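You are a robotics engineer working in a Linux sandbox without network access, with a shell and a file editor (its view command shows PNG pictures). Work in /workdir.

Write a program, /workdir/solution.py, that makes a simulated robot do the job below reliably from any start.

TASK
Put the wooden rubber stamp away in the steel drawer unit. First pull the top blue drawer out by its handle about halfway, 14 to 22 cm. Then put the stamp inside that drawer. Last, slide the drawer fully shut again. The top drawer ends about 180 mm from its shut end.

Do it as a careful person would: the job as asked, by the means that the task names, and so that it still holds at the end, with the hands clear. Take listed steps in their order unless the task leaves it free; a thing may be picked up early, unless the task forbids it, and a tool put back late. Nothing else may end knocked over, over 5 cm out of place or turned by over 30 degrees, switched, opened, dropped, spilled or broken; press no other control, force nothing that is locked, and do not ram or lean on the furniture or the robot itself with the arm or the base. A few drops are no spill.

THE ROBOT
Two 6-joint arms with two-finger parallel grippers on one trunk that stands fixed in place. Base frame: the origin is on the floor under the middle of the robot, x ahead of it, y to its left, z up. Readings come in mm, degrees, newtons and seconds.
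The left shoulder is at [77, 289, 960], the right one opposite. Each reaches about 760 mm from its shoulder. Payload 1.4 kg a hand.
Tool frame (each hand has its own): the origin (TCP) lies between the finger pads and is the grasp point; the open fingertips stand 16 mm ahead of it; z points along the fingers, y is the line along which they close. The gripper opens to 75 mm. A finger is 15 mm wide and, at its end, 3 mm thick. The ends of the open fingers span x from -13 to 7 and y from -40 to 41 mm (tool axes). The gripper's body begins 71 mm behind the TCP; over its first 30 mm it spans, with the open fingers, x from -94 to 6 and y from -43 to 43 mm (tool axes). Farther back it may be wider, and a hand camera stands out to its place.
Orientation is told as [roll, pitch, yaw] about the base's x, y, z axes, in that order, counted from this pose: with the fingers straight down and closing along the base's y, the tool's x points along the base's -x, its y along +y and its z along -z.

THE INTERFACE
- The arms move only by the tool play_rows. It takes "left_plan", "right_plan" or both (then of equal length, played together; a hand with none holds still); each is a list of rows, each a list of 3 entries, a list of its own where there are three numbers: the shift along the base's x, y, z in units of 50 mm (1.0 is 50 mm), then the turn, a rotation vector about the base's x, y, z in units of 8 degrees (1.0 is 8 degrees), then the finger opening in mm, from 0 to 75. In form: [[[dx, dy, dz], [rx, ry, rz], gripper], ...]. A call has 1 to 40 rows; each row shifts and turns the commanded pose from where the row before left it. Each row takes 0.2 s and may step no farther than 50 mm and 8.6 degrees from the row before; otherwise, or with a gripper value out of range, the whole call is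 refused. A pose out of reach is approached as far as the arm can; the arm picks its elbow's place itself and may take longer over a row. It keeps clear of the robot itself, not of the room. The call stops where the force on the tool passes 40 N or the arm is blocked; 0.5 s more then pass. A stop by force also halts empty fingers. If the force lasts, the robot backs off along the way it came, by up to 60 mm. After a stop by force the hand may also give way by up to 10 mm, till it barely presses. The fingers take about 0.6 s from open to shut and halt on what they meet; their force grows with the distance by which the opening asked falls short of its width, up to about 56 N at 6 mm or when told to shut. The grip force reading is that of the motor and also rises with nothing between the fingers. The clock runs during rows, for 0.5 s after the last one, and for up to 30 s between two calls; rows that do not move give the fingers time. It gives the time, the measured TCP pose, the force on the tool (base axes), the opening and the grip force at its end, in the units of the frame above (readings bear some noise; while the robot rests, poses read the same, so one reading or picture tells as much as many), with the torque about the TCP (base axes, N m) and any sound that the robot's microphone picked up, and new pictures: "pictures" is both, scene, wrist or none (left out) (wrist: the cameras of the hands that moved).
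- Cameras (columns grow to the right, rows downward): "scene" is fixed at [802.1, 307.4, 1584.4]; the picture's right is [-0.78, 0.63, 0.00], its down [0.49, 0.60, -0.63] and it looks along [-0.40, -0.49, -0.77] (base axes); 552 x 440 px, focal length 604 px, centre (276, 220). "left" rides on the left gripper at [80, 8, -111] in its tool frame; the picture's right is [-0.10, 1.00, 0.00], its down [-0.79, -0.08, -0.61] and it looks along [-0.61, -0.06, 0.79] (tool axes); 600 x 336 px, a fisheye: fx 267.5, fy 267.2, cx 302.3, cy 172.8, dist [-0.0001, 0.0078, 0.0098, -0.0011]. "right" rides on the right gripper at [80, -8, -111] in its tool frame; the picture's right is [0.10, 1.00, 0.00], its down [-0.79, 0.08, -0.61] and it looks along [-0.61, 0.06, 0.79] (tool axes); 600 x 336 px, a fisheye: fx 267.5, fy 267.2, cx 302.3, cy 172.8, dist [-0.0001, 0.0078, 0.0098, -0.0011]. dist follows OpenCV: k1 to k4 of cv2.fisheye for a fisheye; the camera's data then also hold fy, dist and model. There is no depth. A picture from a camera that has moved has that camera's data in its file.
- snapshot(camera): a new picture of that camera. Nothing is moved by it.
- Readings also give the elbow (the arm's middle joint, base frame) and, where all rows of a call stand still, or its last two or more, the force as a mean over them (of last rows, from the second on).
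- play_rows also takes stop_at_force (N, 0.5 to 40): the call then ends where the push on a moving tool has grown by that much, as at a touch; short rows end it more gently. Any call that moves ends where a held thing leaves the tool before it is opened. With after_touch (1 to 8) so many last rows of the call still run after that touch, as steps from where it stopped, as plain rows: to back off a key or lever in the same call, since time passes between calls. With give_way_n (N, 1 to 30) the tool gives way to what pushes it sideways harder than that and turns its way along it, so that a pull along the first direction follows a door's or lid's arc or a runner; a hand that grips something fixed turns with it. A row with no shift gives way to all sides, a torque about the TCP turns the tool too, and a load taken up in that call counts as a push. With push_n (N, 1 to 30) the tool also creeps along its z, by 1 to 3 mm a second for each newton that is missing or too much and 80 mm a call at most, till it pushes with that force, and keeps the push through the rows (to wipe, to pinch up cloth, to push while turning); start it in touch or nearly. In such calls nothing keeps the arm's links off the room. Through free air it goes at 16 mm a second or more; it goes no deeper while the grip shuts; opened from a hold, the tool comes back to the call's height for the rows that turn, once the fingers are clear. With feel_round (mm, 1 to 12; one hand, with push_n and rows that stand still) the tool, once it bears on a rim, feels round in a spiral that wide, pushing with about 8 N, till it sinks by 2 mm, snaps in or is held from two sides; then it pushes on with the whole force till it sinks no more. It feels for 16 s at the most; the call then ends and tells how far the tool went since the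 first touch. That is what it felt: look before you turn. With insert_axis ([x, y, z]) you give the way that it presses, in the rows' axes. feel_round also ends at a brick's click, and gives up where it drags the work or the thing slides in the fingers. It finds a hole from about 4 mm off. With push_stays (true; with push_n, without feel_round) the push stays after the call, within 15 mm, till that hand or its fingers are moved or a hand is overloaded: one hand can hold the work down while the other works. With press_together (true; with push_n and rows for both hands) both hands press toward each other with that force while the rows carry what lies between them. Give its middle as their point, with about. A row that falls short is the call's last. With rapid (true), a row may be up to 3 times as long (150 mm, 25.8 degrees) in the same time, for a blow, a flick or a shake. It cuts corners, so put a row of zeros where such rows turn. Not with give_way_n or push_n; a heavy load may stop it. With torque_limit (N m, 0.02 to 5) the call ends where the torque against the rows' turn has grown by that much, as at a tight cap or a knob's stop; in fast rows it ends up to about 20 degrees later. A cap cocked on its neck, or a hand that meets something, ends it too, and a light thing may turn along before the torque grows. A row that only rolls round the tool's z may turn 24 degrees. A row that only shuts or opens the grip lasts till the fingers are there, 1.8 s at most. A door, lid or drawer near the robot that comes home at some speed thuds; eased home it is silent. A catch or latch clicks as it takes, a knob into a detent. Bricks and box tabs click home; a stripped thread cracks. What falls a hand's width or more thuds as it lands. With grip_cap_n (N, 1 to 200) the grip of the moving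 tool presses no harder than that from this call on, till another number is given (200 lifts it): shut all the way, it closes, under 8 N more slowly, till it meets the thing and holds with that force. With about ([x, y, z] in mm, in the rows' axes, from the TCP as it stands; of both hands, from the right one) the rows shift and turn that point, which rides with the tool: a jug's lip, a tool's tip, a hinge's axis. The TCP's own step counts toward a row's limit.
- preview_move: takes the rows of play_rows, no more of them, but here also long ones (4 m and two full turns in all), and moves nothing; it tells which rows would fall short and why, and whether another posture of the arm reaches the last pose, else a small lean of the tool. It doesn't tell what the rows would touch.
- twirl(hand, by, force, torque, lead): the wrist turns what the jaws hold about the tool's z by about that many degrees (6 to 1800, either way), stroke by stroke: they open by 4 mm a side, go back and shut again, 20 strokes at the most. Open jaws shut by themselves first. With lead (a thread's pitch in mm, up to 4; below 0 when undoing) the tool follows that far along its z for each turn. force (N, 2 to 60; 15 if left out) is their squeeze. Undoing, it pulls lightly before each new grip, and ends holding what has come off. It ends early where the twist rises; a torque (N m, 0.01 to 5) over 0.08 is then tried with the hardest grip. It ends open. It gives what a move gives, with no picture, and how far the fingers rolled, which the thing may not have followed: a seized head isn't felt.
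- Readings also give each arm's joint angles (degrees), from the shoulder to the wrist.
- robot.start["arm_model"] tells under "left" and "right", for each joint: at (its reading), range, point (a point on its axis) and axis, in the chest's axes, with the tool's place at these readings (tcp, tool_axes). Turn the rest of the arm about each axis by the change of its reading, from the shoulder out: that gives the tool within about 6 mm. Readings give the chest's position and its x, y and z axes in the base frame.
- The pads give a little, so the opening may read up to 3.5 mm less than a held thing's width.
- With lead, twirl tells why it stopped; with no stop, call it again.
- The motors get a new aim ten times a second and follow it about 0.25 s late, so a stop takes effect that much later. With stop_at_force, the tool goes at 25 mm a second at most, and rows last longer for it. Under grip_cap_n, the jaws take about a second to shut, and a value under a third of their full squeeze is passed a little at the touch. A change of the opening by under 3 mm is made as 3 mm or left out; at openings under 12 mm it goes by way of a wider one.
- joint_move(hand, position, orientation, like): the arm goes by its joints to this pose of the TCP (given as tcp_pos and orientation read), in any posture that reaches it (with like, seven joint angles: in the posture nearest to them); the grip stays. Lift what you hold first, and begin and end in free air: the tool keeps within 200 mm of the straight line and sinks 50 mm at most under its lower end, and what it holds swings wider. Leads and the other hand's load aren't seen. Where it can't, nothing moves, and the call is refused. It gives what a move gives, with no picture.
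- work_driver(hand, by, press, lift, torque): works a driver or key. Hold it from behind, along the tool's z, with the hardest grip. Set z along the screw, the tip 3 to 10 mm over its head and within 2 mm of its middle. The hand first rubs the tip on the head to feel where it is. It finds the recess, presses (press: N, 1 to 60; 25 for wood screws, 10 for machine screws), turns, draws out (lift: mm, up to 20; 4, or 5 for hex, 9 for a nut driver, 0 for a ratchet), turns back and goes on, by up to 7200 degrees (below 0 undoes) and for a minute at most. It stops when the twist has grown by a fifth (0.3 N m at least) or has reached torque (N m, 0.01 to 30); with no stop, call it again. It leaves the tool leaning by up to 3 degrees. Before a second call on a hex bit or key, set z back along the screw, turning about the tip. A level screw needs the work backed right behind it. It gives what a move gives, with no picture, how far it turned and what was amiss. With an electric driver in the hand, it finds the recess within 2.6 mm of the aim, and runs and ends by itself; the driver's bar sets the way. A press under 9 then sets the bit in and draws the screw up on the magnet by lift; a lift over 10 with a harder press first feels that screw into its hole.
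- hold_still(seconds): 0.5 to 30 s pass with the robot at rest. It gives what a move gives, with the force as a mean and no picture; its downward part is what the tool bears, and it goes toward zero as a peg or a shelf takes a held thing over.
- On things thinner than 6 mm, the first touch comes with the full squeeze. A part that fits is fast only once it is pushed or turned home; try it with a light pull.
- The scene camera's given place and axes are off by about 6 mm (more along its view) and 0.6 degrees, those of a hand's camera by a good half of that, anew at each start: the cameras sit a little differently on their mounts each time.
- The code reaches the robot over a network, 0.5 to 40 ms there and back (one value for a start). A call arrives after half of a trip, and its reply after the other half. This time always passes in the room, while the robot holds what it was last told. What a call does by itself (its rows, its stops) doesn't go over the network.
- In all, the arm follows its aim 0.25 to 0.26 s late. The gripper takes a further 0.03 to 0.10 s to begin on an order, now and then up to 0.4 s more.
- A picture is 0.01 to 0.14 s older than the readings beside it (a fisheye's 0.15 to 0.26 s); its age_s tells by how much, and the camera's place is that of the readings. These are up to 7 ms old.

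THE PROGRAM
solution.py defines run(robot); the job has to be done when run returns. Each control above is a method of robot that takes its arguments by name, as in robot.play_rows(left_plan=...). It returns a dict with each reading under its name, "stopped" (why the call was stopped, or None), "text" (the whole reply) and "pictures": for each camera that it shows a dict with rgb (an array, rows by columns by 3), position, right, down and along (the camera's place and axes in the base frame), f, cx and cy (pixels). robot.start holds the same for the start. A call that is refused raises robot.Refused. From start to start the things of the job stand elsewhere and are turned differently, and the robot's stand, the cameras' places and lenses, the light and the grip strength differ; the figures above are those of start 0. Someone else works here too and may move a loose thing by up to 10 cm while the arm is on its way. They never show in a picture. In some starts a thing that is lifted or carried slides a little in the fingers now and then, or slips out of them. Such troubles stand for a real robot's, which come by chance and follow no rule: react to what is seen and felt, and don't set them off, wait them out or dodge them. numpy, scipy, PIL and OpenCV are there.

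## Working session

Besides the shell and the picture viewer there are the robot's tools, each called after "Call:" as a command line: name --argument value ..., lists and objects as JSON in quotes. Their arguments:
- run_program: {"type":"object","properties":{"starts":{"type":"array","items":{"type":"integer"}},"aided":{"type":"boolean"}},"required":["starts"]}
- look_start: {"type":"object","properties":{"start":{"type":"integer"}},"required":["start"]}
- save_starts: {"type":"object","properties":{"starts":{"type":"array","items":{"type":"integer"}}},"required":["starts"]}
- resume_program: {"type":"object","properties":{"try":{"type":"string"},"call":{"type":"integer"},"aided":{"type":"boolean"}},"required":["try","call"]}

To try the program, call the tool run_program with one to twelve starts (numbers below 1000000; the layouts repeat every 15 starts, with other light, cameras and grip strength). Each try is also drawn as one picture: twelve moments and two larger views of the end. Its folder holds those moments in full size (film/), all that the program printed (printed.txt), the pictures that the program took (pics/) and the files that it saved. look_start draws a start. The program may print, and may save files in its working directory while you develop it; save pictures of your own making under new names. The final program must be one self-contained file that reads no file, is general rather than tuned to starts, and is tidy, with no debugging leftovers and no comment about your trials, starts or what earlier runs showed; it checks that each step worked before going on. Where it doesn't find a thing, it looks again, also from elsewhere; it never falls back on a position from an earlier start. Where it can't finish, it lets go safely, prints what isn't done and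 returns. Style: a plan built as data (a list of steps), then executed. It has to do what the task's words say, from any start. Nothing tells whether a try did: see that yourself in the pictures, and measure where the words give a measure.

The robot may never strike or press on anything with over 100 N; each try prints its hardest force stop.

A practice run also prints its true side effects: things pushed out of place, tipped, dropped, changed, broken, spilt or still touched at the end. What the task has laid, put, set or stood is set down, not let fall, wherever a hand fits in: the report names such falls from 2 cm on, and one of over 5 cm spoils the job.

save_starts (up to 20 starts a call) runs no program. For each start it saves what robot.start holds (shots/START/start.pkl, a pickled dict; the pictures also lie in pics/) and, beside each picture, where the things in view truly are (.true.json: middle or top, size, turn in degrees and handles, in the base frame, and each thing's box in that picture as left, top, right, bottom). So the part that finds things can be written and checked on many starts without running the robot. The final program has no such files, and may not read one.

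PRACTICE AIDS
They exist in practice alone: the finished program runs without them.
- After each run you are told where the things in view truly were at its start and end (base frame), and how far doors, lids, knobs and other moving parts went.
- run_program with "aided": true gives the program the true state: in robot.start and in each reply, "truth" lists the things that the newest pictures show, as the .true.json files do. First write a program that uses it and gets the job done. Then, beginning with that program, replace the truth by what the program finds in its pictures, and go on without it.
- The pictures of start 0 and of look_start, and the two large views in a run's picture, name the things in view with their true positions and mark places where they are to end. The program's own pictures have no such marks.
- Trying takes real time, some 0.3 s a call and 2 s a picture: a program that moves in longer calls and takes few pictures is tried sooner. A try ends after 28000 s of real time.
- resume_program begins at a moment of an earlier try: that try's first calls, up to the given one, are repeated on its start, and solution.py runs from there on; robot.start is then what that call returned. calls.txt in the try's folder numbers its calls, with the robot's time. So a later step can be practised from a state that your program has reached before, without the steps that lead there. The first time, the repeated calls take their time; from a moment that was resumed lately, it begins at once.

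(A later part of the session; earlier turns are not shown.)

```bash
cd /workdir && cat src/h_hand.py src/j_plan.py
```

```text
class Hand:
    """One arm: its commanded pose, how far its readings are off, and its moves."""

    def __init__(self, cell, name):
        self.cell, self.name = cell, name
        self.arm = Arm(cell.reading, name)
        self.command = self.read()
        self.width = float(np.clip(cell.reading[name + "_width"], 0, OPEN))
        self.shift, self.twist = np.zeros(3), np.eye(3)
        self.seen_at = None
        self.held, self.trail = None, []
        self.parked = False

    def read(self):
        return tool_pose(self.cell.reading, self.name)

    def gap(self):
        return self.cell.reading[self.name + "_width"]

    def pose(self):
        """Where the tool really is, in the unit's frame."""
        read = self.read()
        return self.cell.unit.inverse() @ Pose(read.p + self.shift, self.twist @ read.R)

    def as_read(self, places, axes):
        """What the readings would be with the tool at these poses of the unit's frame."""
        return self.cell.unit(places) - self.shift, self.twist.T @ self.cell.unit.R @ axes

    def aim(self, pose):
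        return Pose(*self.as_read(pose.p, pose.R))

    def learn(self, view, camera):
        """Takes the readings' error from the camera's pose in the unit's frame, unless it is too large to be true."""
        real = self.cell.unit @ camera @ view.mount.inverse()
        if np.any(np.greater(real.apart(view.tool), (35, 11))):
            return False
        self.shift, self.twist, self.seen_at = real.p - view.tool.p, real.R @ view.tool.R.T, view.tool
        return True

    def angles(self):
        return self.arm.solve(self.command.p, self.command.R)[0]

    def spheres(self, angles, width):
        """The centres of the arm's spheres as the readings would have them, their real centres, and their radii."""
        places, axes, links, link_radii = self.arm.forward(angles)
        parts, part_radii = gripper_spheres(width, self.held)
        levers = np.concatenate([links - places[..., None, :], np.einsum("...ij,kj->...ki", axes, parts)], -2)
        read = places[..., None, :] + levers
        levers *= 220 / np.maximum(np.linalg.norm(levers, axis=-1, keepdims=True), 220)   # it twists in the wrist
        real = read + self.shift + levers @ (self.twist - np.eye(3)).T
        return read.astype(np.float32), real.astype(np.float32), np.r_[link_radii, part_radii]

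    def margins(self, angles, width, boxes, room=15.0, other=True):
        """For each limit or obstacle and each set of joint angles, the clearance as a share of a comfortable one."""
        read, real, radii = self.spheres(angles, width)
        stand = np.minimum(stand_distance(read), stand_distance(real))
        shares = [self.arm.slack(angles) / 10, ((stand - radii).min(-1) - STAND_GAP) / 12]
        real = self.cell.unit.inverse()(real).astype(np.float32)
        shares += [(box_distance(real, *part) - radii).min(-1) / room for part in boxes]
        if other:
            partner = self.cell.partner(self)
            centres, _, partner_radii = partner.spheres(partner.angles(), partner.width)
            gaps = cdist(read.reshape(-1, 3), centres) - partner_radii
            shares.append(((gaps.min(-1).reshape(read.shape[:-1]) - radii).min(-1) - ARM_GAP) / 20)
        return np.array(shares)

    def pose_margins(self, places, axes, width, boxes, room=15.0):
        """The least margin of each tool pose in the unit's frame, with the other arm taken as out of the way."""
        places, axes = self.as_read(places, axes)
        angles, slack = self.arm.solve(places, axes)
        margins = np.minimum(slack / 10, 0)
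        margins[slack > 0] = self.margins(angles[slack > 0], width, boxes, room, other=False).min(0)
        return margins

    def play(self, poses, width=None, rest=0, **options):
        """Plays commanded poses as rows; gives why the call was stopped, or None."""
        self.width = self.width if width is None else float(width)
        self.parked = False
        way = [self.command, *poses]
        way += way[-1:] * rest
        while len(way) > 1:
            legs = list(zip(way[:40], way[1:]))
            rows = [row(start, end, self.width) for start, end in legs]
            reply = self.cell.reading = self.cell.robot.play_rows(**{self.name + "_plan": rows}, **options)
            if reply["stopped"]:
                self.command = self.read()
                return reply["stopped"]
            short = SHORT_ROW.search(reply["text"])
            if short:
                start, end = legs[int(short[1]) - 1]
                missed = np.array(short.groups("inf")[1:], float) / np.maximum(start.apart(end), 1e-3)
                self.command = end.toward(start, min(missed.max(), 1))
                return OUT_OF_REACH
            way = way[len(legs):]
            self.command = way[0]
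        return None

    def line(self, goal, step, **options):
        """A straight move of the commanded pose, at most `step` mm a row, eased at both ends."""
        distance, degrees = self.command.apart(goal)
        return self.play([self.command.toward(goal, share) for share in eased(max(distance / step, degrees / 6))],
                         **options)

    def move(self, pose, step=15, **options):
        """A straight move through free air to a pose of the unit's frame."""
        self.check(self.line(self.aim(pose), step, **options))

    def trace(self, poses, step):
        """A move along poses of the unit's frame, the first of which is where the hand is."""
        way = [self.command] + [self.aim(pose) for pose in poses[1:]]
        run = np.cumsum([0] + [max(np.divide(a.apart(b), (step, 6))) + 1e-6 for a, b in zip(way, way[1:])])
        marks = np.interp(eased(run[-1]) * run[-1], run, np.arange(len(way)))
        legs = np.minimum(marks.astype(int), len(way) - 2)
        return self.play([way[leg].toward(way[leg + 1], mark - leg) for leg, mark in zip(legs, marks)])

    def check(self, stopped):
        """After a move through free air: fails if the hand was stopped or is far from its command."""
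        distance, degrees = self.read().apart(self.command)
        if stopped or distance > 22 or degrees > 6:
            raise Failure(f"the {self.name} hand didn't get there ({stopped or 'it fell short'})")

    def settle(self, pose, tolerance):
        """Leads each joint on against its friction, to a pose of the unit's frame; gives the distance that is left."""
        goal = self.aim(pose)
        wanted = self.arm.solve(goal.p, goal.R)[0]
        for allowed in tolerance + np.arange(0, 2, 0.5):
            read = self.read()
            if np.all(np.less(read.apart(goal), (allowed, 2))):
                break
            actual, commanded = self.arm.solve(read.p, read.R)[0], self.angles()
            lead = np.sign(wanted - actual) * np.minimum(np.abs(commanded - actual), JOINT_LAG)
            commanded = np.where(np.abs(wanted - actual) > np.radians(0.15), wanted + lead, commanded)
            self.check(self.line(Pose(*self.arm.forward(commanded)[:2]), 14))
        return self.read().apart(goal)[0]

    def grip(self, width, **options):
        self.play([], width, rest=2, **options)

    def relax(self):
        """Takes the command back to where the tool is, so that the arm bears no load."""
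        self.line(self.read(), 10)
        if self.read().apart(self.command)[0] > 20:
            self.command = self.read()      # the tool came along: it was the count of the rows that was off

    def route(self, goal, boxes, width):
        """The corners, in joint space, of a short and clear way to the joint angles `goal`."""
        start, random = self.angles(), np.random.default_rng(0)
        ends = self.margins(np.array([start, goal]), width, boxes, TRANSIT_ROOM).T[..., None, None] - 0.05
        best = start + np.array([[0], [0.2], [0.8], [1]]) * (goal - start)
        shares = np.linspace(0, 1, 14)[:, None]
        for scatter in (0, 5, 12, 25, 40, 15, 8, 4, 2):
            noise = np.radians(scatter) * random.normal(size=(130 if scatter else 1, 4, 6))
            noise[:, 2] = random.choice((0, 0.7), (len(noise), 1)) * noise[:, 1] + 0.7 * noise[:, 2]
            noise[0] = noise[:, 0] = noise[:, 3] = 0
            corners = best + noise * random.choice((0, 1, 1), noise.shape)
            legs = np.diff(corners, axis=1)
            ways = (corners[:, :3, None] + shares * legs[:, :, None]).reshape(len(corners), -1, 6)
            needed = np.minimum(ends[0] + 3 * np.linalg.norm(ways - start, axis=-1),
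                                ends[1] + 3 * np.linalg.norm(ways - goal, axis=-1))
            lack = np.maximum(np.minimum(needed, 1) - self.margins(ways, width, boxes, TRANSIT_ROOM), 0).max(0)
            index = (lack.max(1) + lack.mean(1) + 0.12 * np.linalg.norm(legs, axis=-1).sum(1)).argmin()
            best = corners[index]
            if not scatter and not lack.any():
                break
        if lack[index].max() > 0.5:
            raise Failure(f"no clear way for the {self.name} hand")
        return best

    def travel(self, goal, width):
        """Goes round everything to a pose given as the readings would have it; slowly where room is short."""
        angles, slack = self.arm.solve(goal.p, goal.R)
        if slack < 0:
            raise Failure(f"the {self.name} hand can't reach its goal")
        boxes, narrow = self.cell.obstacles(), min(width, self.width)
        corners = self.route(angles, boxes, narrow)
        dense = np.vstack([np.linspace(a, b, 30, endpoint=False) for a, b in zip(corners, corners[1:])] + [angles])
        places, axes = self.arm.forward(dense)[:2]
        turns = Rotation.from_matrix(axes[1:] @ axes[:-1].transpose(0, 2, 1)).magnitude()
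        rows = np.max([np.linalg.norm(np.diff(places, axis=0), axis=1) / 32, np.degrees(turns) / 7,
                       np.degrees(np.abs(np.diff(dense, axis=0))).max(1) / 8], 0)
        care = np.clip(3 - 1.4 * self.margins(dense[1:], narrow, boxes, TRANSIT_ROOM).min(0), 1, 2.5)
        run = np.r_[0, np.cumsum(rows * care + 1e-6)]
        way = np.stack([np.interp(eased(run[-1]) * run[-1], run, joint) for joint in dense.T], -1)
        self.check(self.play([Pose(*pose) for pose in zip(*self.arm.forward(way)[:2])], narrow))
        if width > narrow + 3:
            self.grip(width)

    def park(self):
        """Goes up and out to its own side."""
        if not self.parked:
            options = np.radians([(np.sign(self.arm.base[1]) * heading, shoulder, elbow, 70, 0, 0) for heading in
                                  (30, 45, 15, 60) for shoulder, elbow in ((0, 95), (-15, 95), (-20, 85))])
            margins = self.margins(options, self.width, self.cell.obstacles(), 40.0).min(0)
            self.travel(Pose(*self.arm.forward(options[np.minimum(margins, 1).argmax()])[:2]), self.width)
            self.parked = True


# ---------------------------------------------------------------- choosing hands and poses

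def grid(*values):
    """Every combination of the values, as one array for each."""
    return [column.ravel().astype(float) for column in np.meshgrid(*values, indexing="ij")]


def turns_about(axis, degrees):
    return turn(np.radians(degrees)[..., None] * axis)


def handle_axes(flip, lean, sway):
    """Fingers from above that close across the bar: leaning out from the front and swaying along the bar."""
    return turns_about(EY, lean) @ turns_about(EZ, -90 * flip) @ TOOL_DOWN @ turns_about(EY, sway)


def at_bar(axes, flip, along, opening, out=0.0, back=0.0, bar=HANDLE):
    """The tool's places with the bar between the pads, or `out` mm behind them, or `back` mm ahead of them."""
    spots = np.stack(np.broadcast_arrays(opening + bar[0], along, bar[1]), -1)
    return spots + (flip * out)[..., None] * axes[..., 1] + (3 - back) * axes[..., 2]


HandleGrip = collections.namedtuple("HandleGrip", "hand flip lean sway along out reach bar", defaults=[HANDLE])


def grip_pose(grip, opening, back=0.0):
    flip, lean, sway = np.array([grip.flip, grip.lean, grip.sway])
    axes = handle_axes(flip, lean, sway)
    return Pose(at_bar(axes, flip, grip.along, opening, grip.out, back, grip.bar), axes)


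def grip_variants(like, sways, leans):
    """Grips to choose from, as arrays of flip, sway, along and lean; with `like`, only the lean is free."""
    if like:
        return grid([like.flip], [like.sway], [like.along], leans)
    return grid((1, -1), sways, (-35, 0, 35), leans)


def plan_pull(cell, like=None):
    """The hand and grip for the handle, and how far out that grip can pull."""
    flip, sway, along, lean = grip_variants(like, range(-30, 31, 10), range(6, 49, 3))
    axes, things = handle_axes(flip, lean, sway), cell.clutter.boxes()
    cost = 0.004 * np.abs(lean - 27) + 0.003 * np.abs(sway) + 0.001 * np.abs(along)
    choices = []
    for hand in [like.hand] if like else cell.hands:
        def margins(opening, back, width):
            return hand.pose_margins(at_bar(axes, flip, along, opening, back=back), axes, width,
                                     cell.furniture(opening) + things)

        span = np.linalg.norm((cell.unit(PULL * EX) - hand.arm.base)[:2])
        hook_cost = 0.0015 * span + 0.8 * (hand is cell.cramped)        # a far-stretched arm gives way more
        least = np.min([margins(cell.opening, back, AROUND_BAR) for back in (0, 35, 70)], 0)
        for reach in np.arange(PULL - 90, PULL + 1, 15):
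            least = np.min([least, margins(reach + 15, 0, 2 * BAR_RADIUS), margins(reach + 3, 53, AROUND_BAR)], 0)
            worth = np.minimum(least, 1.4) - cost - (reach < PULL) * (hook_cost + 0.002 * (PULL - reach))
            best = worth.argmax()
            choices.append((worth[best], least[best],
                            HandleGrip(hand, flip[best], lean[best], sway[best], along[best], 0.0, reach)))
    _, margin, grip = max(choices, key=lambda choice: choice[0])
    if margin < 0.1:
        raise Failure("neither hand reaches the handle")
    return grip


def plan_hook(cell, grip):
    """Near the robot's stand: how to go on, more upright, with one finger behind the bar. None if no further."""
    flip, lean, sway = grid([grip.flip], np.arange(-2, grip.lean + 1, 1.0), grip.sway + np.array((-10, 0, 10, 20)))
    axes = handle_axes(flip, lean, sway)
    for reach in np.arange(PULL, cell.opening + 4, -4):
        places = at_bar(axes, flip, grip.along, reach, out=HOOKED)
        margins = np.min([grip.hand.pose_margins(places, axes, AROUND_BAR, cell.furniture(reach), 12.0),
                          grip.hand.pose_margins(places + 3 * EX, axes, AROUND_BAR, []),
                          grip.hand.pose_margins(places - 50 * axes[:, :, 2], axes, AROUND_BAR, []) + 0.4], 0)
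        best = (np.minimum(margins, 1.2) - 0.004 * np.abs(sway - grip.sway)).argmax()
        if margins[best] > np.interp(reach, (PULL - 24, PULL - 4), (0.1, 0.7)):
            return grip._replace(lean=lean[best], sway=sway[best], out=HOOKED, reach=reach)
    return None


def push_lean(first_lean, travelled):
    """A hand that has to begin upright leans out as the drawer makes room."""
    return np.clip(first_lean + travelled / 3.6, first_lean, np.maximum(first_lean, 26))


def plan_push(cell, like=None):
    """The hand and pose from which shut fingers push on the handle, or on the rim if the handle leaves no room."""
    flip, sway, along, lean = grip_variants(like, range(-50, 51, 10), range(-14, 33, 2))
    cost = 0.008 * np.abs(lean - 24) + 0.004 * np.abs(sway) + 0.001 * np.abs(along)
    stand_off = PUSHING + 4 + 1.1 * np.maximum(-lean, 0)
    things, choices = cell.clutter.boxes(), []
    bars = [HANDLE, RIM] if cell.opening > NUDGE + 25 else [HANDLE]
    for hand, bar in [(like.hand, like.bar)] if like else itertools.product(cell.hands, bars):
        def margins(opening, out, back=0, yielded=0, gives=0):
            axes = handle_axes(flip, push_lean(lean, cell.opening - opening) - yielded, sway)
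            return hand.pose_margins(at_bar(axes, flip, along, opening, out, back, bar), axes, SHUT,
                                     cell.furniture(max(opening - gives, 0)) + things)

        reach = cell.opening - NUDGE if bar == RIM else 0.0
        least = np.min([margins(cell.opening, stand_off, back) for back in (0, 30, 60)]
                       + [margins(opening, PUSHING, gives=12) for opening in np.linspace(cell.opening, reach, 5)]
                       + [margins(reach, PUSHED_AT, -4, STALL_YIELD, reach), margins(reach, PUSHING + 25, 60)], 0)
        worth = np.minimum(least, 1.3) - cost + 0.15 * (hand is cell.worker) - 0.35 * (bar == RIM)
        best = worth.argmax()
        choices.append((worth[best], least[best],
                        HandleGrip(hand, flip[best], lean[best], sway[best], along[best], stand_off[best], reach, bar)))
    _, margin, grip = max(choices, key=lambda choice: choice[0])
    if margin < -0.3:
        raise Failure("neither hand reaches the open drawer's handle")
    return grip


def plan_set_down(cell, hand, held, level, yaws=np.arange(0, 360, 15)):
    """The best tool pose for setting the stamp down in the drawer, its worth and its margin.

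    `held` is the stamp's pose in the tool frame, and `level` are tool axes with which it would rest.
    """
    far, near = SLAB_FRONT + 45, WELL_FRONT + cell.opening - 42
    yaw, u, v = grid(yaws, np.linspace(far, max(near, far), 5), np.arange(-140, 141, 10))
    axes = turns_about(EZ, yaw) @ level
    corners = (Pose(axes=level) @ held)(STAMP_POINTS)
    middle = np.append((corners.min(0) + corners.max(0))[:2] / 2, corners[:, 2].min())
    spots = np.stack([u, v, 0 * u + FLOOR_Z], -1)
    places = spots - turns_about(EZ, yaw) @ middle
    boxes = unit_boxes(cell.opening) + well_walls(cell.opening) + cell.clutter.boxes()
    soles = (Pose(axes=level) @ held)(SOLE) @ turns_about(EZ, -yaw)[:, None] + places[:, None, None]
    walls = np.min([u - SLAB_FRONT, WELL_FRONT + cell.opening - u, WELL_HALF - np.abs(v)], 0)
    least = np.minimum((walls - np.linalg.norm((corners - middle)[:, :2], axis=1).max()) / 10, 1.4)
    for rise in (0, 50, 110, 170, TOP_Z + CARRY_ABOVE - FLOOR_Z):
        alive = least > -0.2
        margins = hand.pose_margins(places[alive] + rise * EZ, axes[alive], OFF_KNOB, boxes)
        least[alive] = np.minimum(least[alive], margins)
    roll = hand.arm.solve(*hand.as_read(places, axes))[0][:, 5]
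    cost = 0.001 * np.abs(u - (far + near) / 2) + 0.05 * np.abs(roll) + (least < 0.3)
    worth = least - cost - cell.floor.unsteadiness(soles - cell.opening * EX)
    best = worth.argmax()
    return Pose(places[best], axes[best]), worth[best], least[best]


def plan_carry(cell, hand, goal):
    """Tool poses on a clear way to `goal` that keeps the stamp level, and over the unit or its drawer."""
    start, shares = hand.pose(), np.linspace(0, 1, 30)[:, None]
    swing = goal.R @ start.R.T
    yaw = np.arctan2(swing[1, 0] - swing[0, 1], swing[0, 0] + swing[1, 1])
    tilts = turn(shares * turn_between(turn(yaw * EZ) @ start.R, goal.R))
    boxes = unit_boxes(cell.opening) + cell.clutter.boxes(cautious=True)
    ways = []
    for way_round, bend, rise, lateness in itertools.product((0, 1), (0, -1, 1), (0, 150), (1, 2.5, 0.5)):
        bulge = (goal.p - start.p) * (bend, -bend, 0) / 2 + rise * EZ
        places = start.p + shares * (goal.p - start.p) + 2 * shares * (1 - shares) * bulge
        axes = tilts @ turn(shares ** lateness * (yaw - way_round * np.sign(yaw) * 2 * np.pi) * EZ) @ start.R
        margin = hand.pose_margins(places, axes, hand.gap(), boxes)[2:-2].min()
        overhang = np.max((np.abs(places[:, 1]) - WELL_HALF + 40) * (places[:, 0] > SLAB_FRONT - 30), initial=0)
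        cost = 0.1 * way_round + 0.05 * abs(bend) + 0.003 * rise + 0.02 * (lateness != 1) + 0.01 * overhang
        ways.append((min(margin, 1.2) - cost, margin, places, axes))
    _, margin, places, axes = max(ways, key=lambda way: way[0])
    if margin < -0.2:
        raise Failure("no clear way from the stamp to the drawer")
    return [Pose(*pose) for pose in zip(places, axes)]


def pick_pose(sighting, axes):
    """The tool's pose for taking the stamp by its knob; at a lying stamp the fingertips stay off the surface."""
    place = sighting.pose.p - axes @ KNOB_IN_TOOL
    if sighting.rest != "standing":
        place = sighting.pose.p - axes @ (KNOB_IN_TOOL[0], 0, 3)
    return Pose(place, axes)


def pick_way(sighting, pose):
    """The poses from which the hand looks at the stamp and goes down to it."""
    if not sighting.in_drawer:
        return [pose.shifted(-back * pose.R[:, 2]) for back in (HOVER, 36, 0)]
    return [pose.shifted(rise * EZ) for rise in (TOP_Z + 50 - pose.p[2], 120, HOVER, 0)]


def pick_width(sighting):
    return OFF_KNOB if sighting.in_drawer else ROUND_KNOB


def plan_pick(cell, sighting):
    """The hand and tool axes that can take the stamp and set it down in the drawer."""
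    standing = sighting.rest == "standing"
    shank = sighting.pose.R[:, 2]
    yaws = np.arange(0, 360, 15.0) if standing else \
        np.degrees(np.arctan2(shank[1], shank[0])) + np.array([0, 180, -20, 160, 20, 200])
    boxes = unit_boxes(cell.opening)[1:3] + well_walls(cell.opening) + cell.clutter.boxes(cautious=True)
    options = []
    for hand, sway, lean in itertools.product(cell.hands, range(-40, 41, 10), (0, -8, 8, -16, 16)):
        axes = turns_about(EZ, yaws) @ TOOL_DOWN @ turn_deg(EY, sway) @ turn_deg(EX, lean)
        ways = [pick_way(sighting, pick_pose(sighting, one)) for one in axes]
        places = np.array([[pose.p for pose in way + [way[-1].shifted(CARRY_ABOVE * EZ)]] for way in ways])
        least = hand.pose_margins(places, np.repeat(axes[:, None], places.shape[1], 1), pick_width(sighting),
                                  boxes, 15.0 if standing else 11.0).min(1)
        roll = hand.arm.solve(*hand.as_read(places[:, -1], axes))[0][:, 5]
        cost = 0.006 * abs(sway) + 0.012 * abs(lean) + 0.06 * np.abs(roll) + 0.1 * (hand is not cell.worker)
        worth = np.minimum(least, 1.5) - cost
        for best in np.argsort(-worth)[:1 if standing else 2]:
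            options.append((worth[best], least[best], hand, axes[best]))
    chosen = (-np.inf, None, None)
    for worth, least, hand, axes in sorted(options, key=lambda option: -option[0])[:30]:
        if least < 0.15 or min(worth, 1.2) + 0.2 * worth <= chosen[0]:
            continue
        held = pick_pose(sighting, axes).inverse() @ sighting.pose
        _, place_worth, place_margin = plan_set_down(cell, hand, held, axes, np.arange(0, 360, 30))
        total = min(worth, place_worth) + 0.2 * worth
        if place_margin > 0.15 and total > chosen[0]:
            chosen = (total, hand, axes)
    if chosen[1] is None:
        raise Failure("neither hand can take the stamp to the drawer")
    return chosen[1:]


def plan_view(cell, targets, avoid=()):
    """The hand and the pose above the unit whose camera sees the points `targets` best."""
    middle = np.mean(targets, 0)
    yaw, tilt, back, height = grid(np.arange(0, 360, 20), (0, -15), (0, 50, 100, 150), (840, 880, 930))
    axes = turns_about(EZ, yaw) @ TOOL_DOWN @ turns_about(EY, tilt)
    places = middle * (1, 1, 0) + back[:, None] * axes[:, :, 0] * (1, 1, 0) + height[:, None] * EZ
    choices = []
    for hand in cell.hands:
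        view = cell.lenses[hand.name]
        cameras = places + axes @ view.mount.p
        pixels = view.project((targets - cameras[:, None]) @ (axes @ view.mount.R))
        shown = view.shows(pixels)
        shown &= ~behind_platform(cell.unit(cameras)[:, None], (targets - cameras[:, None]) @ cell.unit.R.T)
        for part in unit_boxes(cell.opening)[1:3]:
            shown &= ray_box(cameras[:, None], targets - cameras[:, None], *part)[0] > 1
        margins = hand.pose_margins(places, axes, hand.width, cell.obstacles(), TRANSIT_ROOM)
        effort = np.linalg.norm(hand.arm.solve(*hand.as_read(places, axes))[0] - hand.angles(), axis=1)
        cost = 0.08 * effort + 0.0005 * height + 3 * np.maximum(1 - margins, 0)
        worth = shown.mean(1) + 0.2 * (hand is cell.worker) - cost
        for earlier in avoid:
            worth -= np.linalg.norm(cameras - earlier, axis=1) < 90
        best = worth.argmax()
        choices.append((worth[best], margins[best], hand, Pose(places[best], axes[best])))
    _, margin, hand, pose = max(choices, key=lambda choice: choice[0])
    if margin < 0.5:
        raise Failure("no place to look from")
    return hand, pose
```

```bash
cd /workdir && cat src/a_head.py src/b_view.py src/d_search.py; cat build.sh; cat q40.py
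```

```text
"""Put the rubber stamp away in the top drawer of the steel drawer unit.

Lengths are in mm. The unit's frame has its origin on the floor under the middle of the shut
handles; u points out of the drawer fronts, v to the right of one who faces them, z up.
"""
import collections
import itertools
import re

import cv2
import numpy as np
from scipy.optimize import least_squares
from scipy.spatial.distance import cdist
from scipy.spatial.transform import Rotation

HANDS = ("left", "right")
EX, EY, EZ = np.eye(3)
TOOL_DOWN = np.diag([-1.0, 1.0, -1.0])

# The drawer unit.
TOP_Z, SLAB_Z = 745.0, 725.0
SLAB_FRONT, SLAB_BACK, SLAB_HALF = -33.5, -556.0, 225.0
FRONT_U, PANEL_BACK, FRONT_HALF = -36.0, -53.0, 218.0
PANEL_TOP, PANEL_BOTTOM, FRONTS_BOTTOM = 716.0, 528.0, 80.0
BAR_Z, MID_BAR_Z, LOW_BAR_Z = 632.0, 435.0, 212.0
BAR_HALF, BAR_RADIUS = 80.5, 6.0
LABEL_Z, MID_LABEL_Z, LOW_LABEL_Z = 688.0, 495.0, 289.0
LABEL_HALF_V, LABEL_HALF_Z = 41.0, 12.2
FLOOR_Z, WELL_RIM_Z, WELL_HALF, WELL_FRONT, WELL_BACK = 545.0, 650.0, 186.0, -62.0, -436.0

KNOB_RADIUS = 16.0      # of the stamp

# Finger openings.
OPEN, AROUND_BAR, ROUND_KNOB, OFF_KNOB, SHUT = 75.0, 34.0, 66.0, 50.0, 0.0

JOINT_LAG = np.radians((0.5, 1.6, 1.0, 1.0, 0.6, 0.6))      # the most by which friction holds each joint back

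# Clearances.
STAND_GAP = 6.0         # the least distance of an arm from the robot's stand
ARM_GAP = 22.0          # the least distance between the arms
TRANSIT_ROOM = 28.0     # room kept on the way between two pieces of work

# Moving the drawer.
PULL = 180.0            # how far the drawer is to come out
PULL_ENOUGH = 154.0     # how far is enough where room is short
PULL_RANGE = (145.0, 214.0)
HANDLE = (0.0, BAR_Z)                   # u and z of the shut drawer's handle
RIM = (FRONT_U + 10, PANEL_TOP - 5)     # and of a line just before its front panel's upper edge
NUDGE = 110.0           # the hand's way when it pushes at the rim
HOOKED = 11.0           # from the bar to the TCP when one finger of the half-open hand pulls
PUSHING = 15.0          # from the bar to the TCP when the shut fingers push
PUSHED_AT = 4.0         # that distance as the readings of the loaded arm have it
STRETCH = 5.0           # the readings run this far ahead of a hand that moves the drawer
WRIST_YIELD = 3.5       # degrees by which the wrist gives way to the drawer's drag
STALL_YIELD = 6.0       # degrees by which it gives way at the shut drawer

# Moving the stamp.
HOVER = 75.0            # the hand looks from this far before it takes the stamp
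CARRY_ABOVE = 25.0      # the stamp is carried this far above the unit's top
KNOB_IN_TOOL = np.array([-3.0, 0.0, -5.0])

OUT_OF_REACH = "out of reach"
SHORT_ROW = re.compile(OUT_OF_REACH + r".*?row (\d+)(?:.*?short by ([\d.]+) mm and ([\d.]+) degrees)?")


class Failure(Exception):
    """A step can't be finished."""


# ---------------------------------------------------------------- geometry

def turn(vector):
    return Rotation.from_rotvec(vector).as_matrix()


def turn_deg(axis, degrees):
    return turn(np.radians(degrees) * axis)


def turn_between(start, end):
    """The rotation vector that takes the axes `start` to the axes `end`."""
    return Rotation.from_matrix(end @ start.T).as_rotvec()


def unit(vectors):
    return vectors / (np.linalg.norm(vectors, axis=-1, keepdims=True) + 1e-12)


class Pose:
    """A place with its axes (as columns); `a @ b` chains poses, `a(points)` maps points."""

    def __init__(self, place=(0.0, 0.0, 0.0), axes=np.eye(3)):
        self.p, self.R = np.array(place, float), np.array(axes, float)

    def __call__(self, points):
        return np.asarray(points, float) @ self.R.T + self.p

    def __matmul__(self, other):
        return Pose(self(other.p), self.R @ other.R)

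    def inverse(self):
        return Pose(-self.R.T @ self.p, self.R.T)

    def shifted(self, shift):
        return Pose(self.p + shift, self.R)

    def nudged(self, step, pivot):
        """Turned about `pivot` by step[3:6] and shifted by step[:3]."""
        rotation = turn(step[3:6])
        return Pose(rotation @ (self.p - pivot) + pivot + step[:3], rotation @ self.R)

    def toward(self, other, share):
        return Pose(self.p + share * (other.p - self.p), turn(share * turn_between(self.R, other.R)) @ self.R)

    def apart(self, other):
        """The distance (mm) and the angle (degrees) to another pose."""
        return np.linalg.norm(other.p - self.p), np.degrees(np.linalg.norm(turn_between(self.R, other.R)))


def floor_pose(x, y, yaw):
    return Pose((x, y, 0.0), turn(yaw * EZ))


def ray_box(origin, rays, low, high):
    """Where each ray enters a box (inf for a miss), and the axis of the face that it enters."""
    rays = np.where(np.abs(rays) < 1e-7, 1e-7, rays)
    first, second = (low - origin) / rays, (high - origin) / rays
    near = np.minimum(first, second)
    enter, leave = near.max(-1), np.maximum(first, second).min(-1)
    return np.where((enter < leave) & (enter > 0), enter, np.inf), near.argmax(-1)


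def box_distance(points, low, high):
    """How far points are from a box; below 0 inside it."""
    gaps = [np.maximum(float(low[i]) - points[..., i], points[..., i] - float(high[i])) for i in range(3)]
    return np.sqrt(sum(np.maximum(gap, 0) ** 2 for gap in gaps)) + np.minimum(np.max(gaps, 0), 0)


def box(u, v, z):
    return np.array([u[0], v[0], z[0]], float), np.array([u[1], v[1], z[1]], float)


def unit_boxes(opening):
    """The body, the top slab, the top drawer's front panel and the lower panels."""
    wide = (-FRONT_HALF, FRONT_HALF)
    return [box((SLAB_BACK, PANEL_BACK), wide, (0, SLAB_Z)),
            box((SLAB_BACK, SLAB_FRONT), (-SLAB_HALF, SLAB_HALF), (SLAB_Z, TOP_Z)),
            box((PANEL_BACK + opening, FRONT_U + opening), wide, (PANEL_BOTTOM, PANEL_TOP)),
            box((PANEL_BACK, FRONT_U), wide, (FRONTS_BOTTOM, PANEL_BOTTOM))]


def well_walls(opening):
    """The side walls of the top drawer."""
    return [box((WELL_BACK + opening, WELL_FRONT + opening), sides, (FLOOR_Z, WELL_RIM_Z))
            for sides in ((-WELL_HALF - 8, -WELL_HALF), (WELL_HALF, WELL_HALF + 8))]


def well_floor(opening):
    return box((WELL_BACK + opening, PANEL_BACK + opening), (-WELL_HALF - 8, WELL_HALF + 8), (PANEL_BOTTOM, FLOOR_Z))


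PLATFORM = box((-97, 163), (-430, 430), (798, 859))
STAND = [PLATFORM, box((-70, 70), (-70, 70), (0, 800)), box((-90, 0), (-40, 40), (850, 1600))]


def stand_distance(points):
    """How far points of the base frame are from the robot's own platform, column and mast."""
    return np.min([box_distance(points, *part) for part in STAND], 0)


def behind_platform(origin, rays):
    return np.isfinite(ray_box(origin, rays, PLATFORM[0] - 8, PLATFORM[1] + 8)[0])


def tool_pose(reading, hand):
    axes = Rotation.from_euler("xyz", reading[hand + "_orientation"], degrees=True).as_matrix()
    return Pose(reading[hand + "_tcp_pos"], axes @ TOOL_DOWN)


# ---------------------------------------------------------------- pictures

def sample(image, pixels):
    """Bilinear values of an image at pixels of any shape (..., 2)."""
    flat = pixels.reshape(-1, 2).astype(np.float32)
    count = len(flat)
    padded = np.zeros((-(-max(count, 1) // 512) * 512, 2), np.float32)
    padded[:count] = flat
    values = cv2.remap(image, padded.reshape(-1, 512, 2), None, cv2.INTER_LINEAR)
    return values.reshape(len(padded), -1)[:count].reshape(pixels.shape[:-1] + image.shape[2:])


def hand_outline(width):
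    """Convex parts of the gripper, as corners in the tool frame."""
    section = [(7, 0, 17), (-13, 0, 17), (7, 4, 17), (-13, 4, 17), (10, 0, -70), (10, 26, -70), (10, 26, -54),
               (-92, 0, -70), (-92, 0, -54), (-92, 26, -70), (-92, 26, -54)]
    fingers = [np.array([(x, side * (width / 2 + y), z) for x, y, z in section]) for side in (1, -1)]
    rails = [np.array(list(itertools.product((-94, 10), (y, y + 25), (-60, -125)))) for y in range(-50, 50, 25)]
    return fingers + rails


class View:
    """A picture with its lens, its colour maps and the pixels that show the room."""

    def __init__(self, reading, camera):
        picture = reading["pictures"][camera]
        self.name = camera
        self.focal = np.array([picture["f"], picture.get("fy", picture["f"])])
        self.centre = np.array([picture["cx"], picture["cy"]])
        self.dist = picture["dist"] if picture.get("model") == "fisheye" else None
        axes = np.array([picture["right"], picture["down"], picture["along"]], float).T
        self.camera = Pose(picture["position"], Rotation.from_matrix(axes).as_matrix())
        self.rgb = self._balanced(np.asarray(picture["rgb"], np.float32))
        self.usable = np.ones(self.rgb.shape[:2], np.uint8)
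        self.pixel_grid = np.dstack(np.indices(self.usable.shape)[::-1])
        self.tool = self.mount = None
        if camera in HANDS:
            self.tool = tool_pose(reading, camera)
            self.mount = self.tool.inverse() @ self.camera
            self._mask_hand(reading[camera + "_width"])
        self.usable[behind_platform(self.camera.p, self.rays(self.pixel_grid) @ self.camera.R.T)] = 0
        red, green, blue = cv2.split(np.log(cv2.GaussianBlur(self.rgb, (0, 0), 0.7) + 8))
        self.light = np.log(self.rgb.mean(2) + 8)
        self.blue_red, self.blue_green, self.green_red = blue - red, blue - green, green - red

    @staticmethod
    def _balanced(rgb):
        """The picture without the colour cast of its bright, nearly grey parts."""
        pixels = rgb[::3, ::3].reshape(-1, 3)
        grey = pixels[(pixels.min(1) > 80) & (pixels.max(1) < 250) & (pixels.min(1) > 0.82 * pixels.max(1))]
        if len(grey) < 300:
            return rgb
        grey = grey[grey.sum(1) >= np.percentile(grey.sum(1), 60)]
        cast = np.median(grey / grey.mean(1, keepdims=True), 0)
        return rgb / cast.astype(np.float32)

    def _mask_hand(self, width):
        to_camera = self.mount.inverse()
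        for corners in hand_outline(width):
            pixels = self.project(to_camera(corners))
            cv2.fillConvexPoly(self.usable, cv2.convexHull(np.round(pixels).astype(np.int32)), 0)
        self.usable[np.linalg.norm(self.pixel_grid - self.centre, axis=-1) > 1.07 * self.focal[0]] = 0
        self.usable = cv2.erode(self.usable, np.ones((9, 9), np.uint8))

    def _stretch(self, angle):
        return 1 + sum(k * angle ** (2 * n + 2) for n, k in enumerate(self.dist))

    def project(self, points):
        """Pixels of points given in the camera's axes."""
        if self.dist is None:
            return self.centre + self.focal * points[..., :2] / np.maximum(points[..., 2:], 1e-3)
        radius = np.hypot(points[..., 0], points[..., 1]) + 1e-9
        angle = np.minimum(np.arctan2(radius, points[..., 2]), 1.6)
        return self.centre + self.focal * points[..., :2] * (angle * self._stretch(angle) / radius)[..., None]

    def rays(self, pixels):
        """Unit rays, in the camera's axes, through pixels."""
        flat = (np.asarray(pixels, float) - self.centre) / self.focal
        if self.dist is None:
            return unit(np.concatenate([flat, np.ones_like(flat[..., :1])], -1))
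        radius = np.linalg.norm(flat, axis=-1, keepdims=True) + 1e-9
        angle = radius
        for _ in range(4):
            angle = radius / self._stretch(angle)
        return np.concatenate([flat / radius * np.sin(angle), np.cos(angle)], -1)

    def pixels(self, camera, points):
        """Pixels of points given in the frame in which the camera has the pose `camera`."""
        return self.project((points - camera.p) @ camera.R)

    def shows(self, pixels):
        return sample(self.usable, pixels) > 0


def face_evidence(view, pixels):
    """How well pixels go with the unit's blue front, its grey top and its grey sides."""
    light, blue_red, blue_green, green_red = (
        sample(layer, pixels) for layer in (view.light, view.blue_red, view.blue_green, view.green_red))
    blue = (blue_red > 0.4) & (blue_green > 0.12) & (green_red > 0.45 * blue_green)
    green = (green_red > 0.1) & (blue_green < -0.04)
    red = green_red < -0.15
    bright = ~blue & ~green & ~red & (light > np.log(100))
    front = 3.0 * blue - 2.0 * green - 1.0 * bright - 1.0 * red
    top = 0.7 * bright + 0.7 * red - 2.0 * green - 3.0 * blue
    side = -0.5 * green - 0.3 * bright - 0.5 * red
    return np.stack([front, side, top], -1)


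def rough_unit_poses(views, count):
    """The floor poses of the unit that explain the colours of the views best."""
    low, high = box((SLAB_BACK, FRONT_U), (-SLAB_HALF, SLAB_HALF), (FRONTS_BOTTOM, TOP_Z))
    probes = []
    for view in views:
        rows, columns = np.mgrid[5:view.usable.shape[0]:13, 5:view.usable.shape[1]:13]
        pixels = np.stack([columns.ravel(), rows.ravel()], -1).astype(float)
        pixels = pixels[view.shows(pixels)]
        probes.append((view.camera.p, view.rays(pixels) @ view.camera.R.T, face_evidence(view, pixels)))

    def scores(places, yaw):
        total, axes = np.zeros(len(places)), turn(yaw * EZ)
        for origin, rays, evidence in probes:
            origins = ((origin - places) @ axes).astype(np.float32)[:, None]
            local = (rays @ axes).astype(np.float32)
            depth, face = ray_box(origins, local, low.astype(np.float32), high.astype(np.float32))
            face = np.where((face == 0) & (local[:, 0] > 0), 1, face)
            total += (evidence[np.arange(len(rays)), face] * np.isfinite(depth)).sum(1)
        return total

    def best_place(xs, ys, yaw):
        places = np.array(list(itertools.product(xs, ys, [0.0])))
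        total = scores(places, yaw)
        return total.max(), *places[total.argmax(), :2], yaw

    coarse = sorted((best_place(np.arange(100, 750, 45.0), np.arange(-540, 550, 45.0), yaw)
                     for yaw in np.radians(np.arange(60, 301, 15))), reverse=True)
    near = np.arange(-36, 37, 9.0)
    fine = [max(best_place(x + near, y + near, yaw + more) for more in np.radians(np.arange(-9, 10, 3)))
            for _, x, y, yaw in coarse[:count]]
    return [floor_pose(*found[1:]) for found in sorted(fine, reverse=True)]


def surveyed_unit(sightings):
    """The unit's floor pose from (view, camera pose in the unit's frame, weight) sightings."""
    def misfit(x, y, yaw):
        place, errors = floor_pose(x, y, yaw), []
        for view, camera, weight in sightings:
            seen = place @ camera
            if view.mount is None:
                errors += [(seen.p - view.camera.p) / 9, turn_between(view.camera.R, seen.R) / np.radians(0.6)]
            else:
                errors += [((seen @ view.mount.inverse()).p - view.tool.p) / 7,
                           turn_between(view.camera.R, seen.R) / np.radians(2.5)]
            errors[-2:] = [weight * error for error in errors[-2:]]
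        return np.concatenate(errors)

    view, camera, _ = max(sightings, key=lambda sighting: sighting[2])
    first = view.camera @ camera.inverse()
    middle = first((0, 0, BAR_Z))
    guess = (middle[0], middle[1], np.arctan2(first.R[1, 0], first.R[0, 0]))
    return floor_pose(*least_squares(lambda numbers: misfit(*numbers), guess, loss="soft_l1", x_scale=(5, 5, 0.01)).x)


def find_unit(views):
    """The unit's floor pose and the sightings that show it, or None where no view shows it clearly."""
    fits = [UnitFit(view) for view in views]
    for place in rough_unit_poses(views, 3):
        for shift, degrees in ((22, 4), (10, 3)):
            sightings = []
            for fit in fits:
                view = fit.view
                match = fit.solve(place.inverse() @ view.camera, 0, shift, degrees, 0, tries=6)
                count, edges = match.fitting.sum(), EdgePoints(view, match.camera, 0, 6)
                if count > 60 and match.share() > 0.5 and (edges.kind != LIGHT).sum() > 25:
                    sightings.append((view, match.camera, min(1.0, count / 200)))
            if not sightings:
                break
            place = surveyed_unit(sightings)
        if any(weight > 0.6 for _, _, weight in sightings):
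            return place, sightings
    return None


#!/bin/bash
cd /workdir; cat src/[a-z]_*.py > dev.py
if [ "$1" = dev ]; then cat dev.py z_dev.py > solution.py; fi
if [ "$1" = final ]; then cp dev.py solution.py; fi
from lk import *
import sys,glob,os
np.set_printoptions(precision=1,suppress=True,linewidth=220)
num=r'\[\s*(-?[\d.]+)\s*,?\s+(-?[\d.]+)\s*,?\s+(-?[\d.]+)\s*\]'
R=[]
for d in sorted(glob.glob('runs/016*')+glob.glob('runs/02[245]*')+glob.glob('runs/015*')):
    run=os.path.basename(d)
    try: L,E=getlog(run)
    except Exception: continue
    ph='';info={}
    for l in open(d+'/trace.txt'):
        m=re.match(r'  (plan_\w+)',l)
        if m: ph=m[1]
        m=re.search(r'LOOK (\d+) True n(\d+) s([\d.]+).*shift '+num+' twist '+num,l)
        if m: info[int(m[1])]=(ph,float(m[2]),np.array(m.groups()[3:],float))
    last={}
    for k,(ph,n,x) in info.items():
        h=L[k][1]['camera'];j=k
        while L[j][0]=='snapshot': j-=1
        t=tool_pose(L[j][2],h)
        if h in last: R.append((run,k,ph,*last[h][0].apart(t),np.linalg.norm(x[:3]-last[h][1][:3]),np.linalg.norm(x[3:]-last[h][1][3:]),min(n,last[h][2])))
        last[h]=(t,x,n)
pickle.dump(R,open('steps.pkl','wb'))
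A=np.array([r[3:] for r in R]);ph=np.array([r[2] for r in R])
for name,sel in (('good',A[:,4]>75),('all',A[:,4]>0)):
  for a,b in ((0,2),(2,6),(6,15),(15,30),(30,60),(60,100),(100,140),(140,181)):
    for c,d in ((0,60),(60,130),(130,999)):
        s=sel&(A[:,1]>=a)&(A[:,1]<b)&(A[:,0]>=c)&(A[:,0]<d)
        if s.sum()>2: print(name,a,b,'|',c,d,'n',s.sum(),'shift',np.percentile(A[s,2],(50,90,100)),'twist',np.percentile(A[s,3],(50,90,100)))
```

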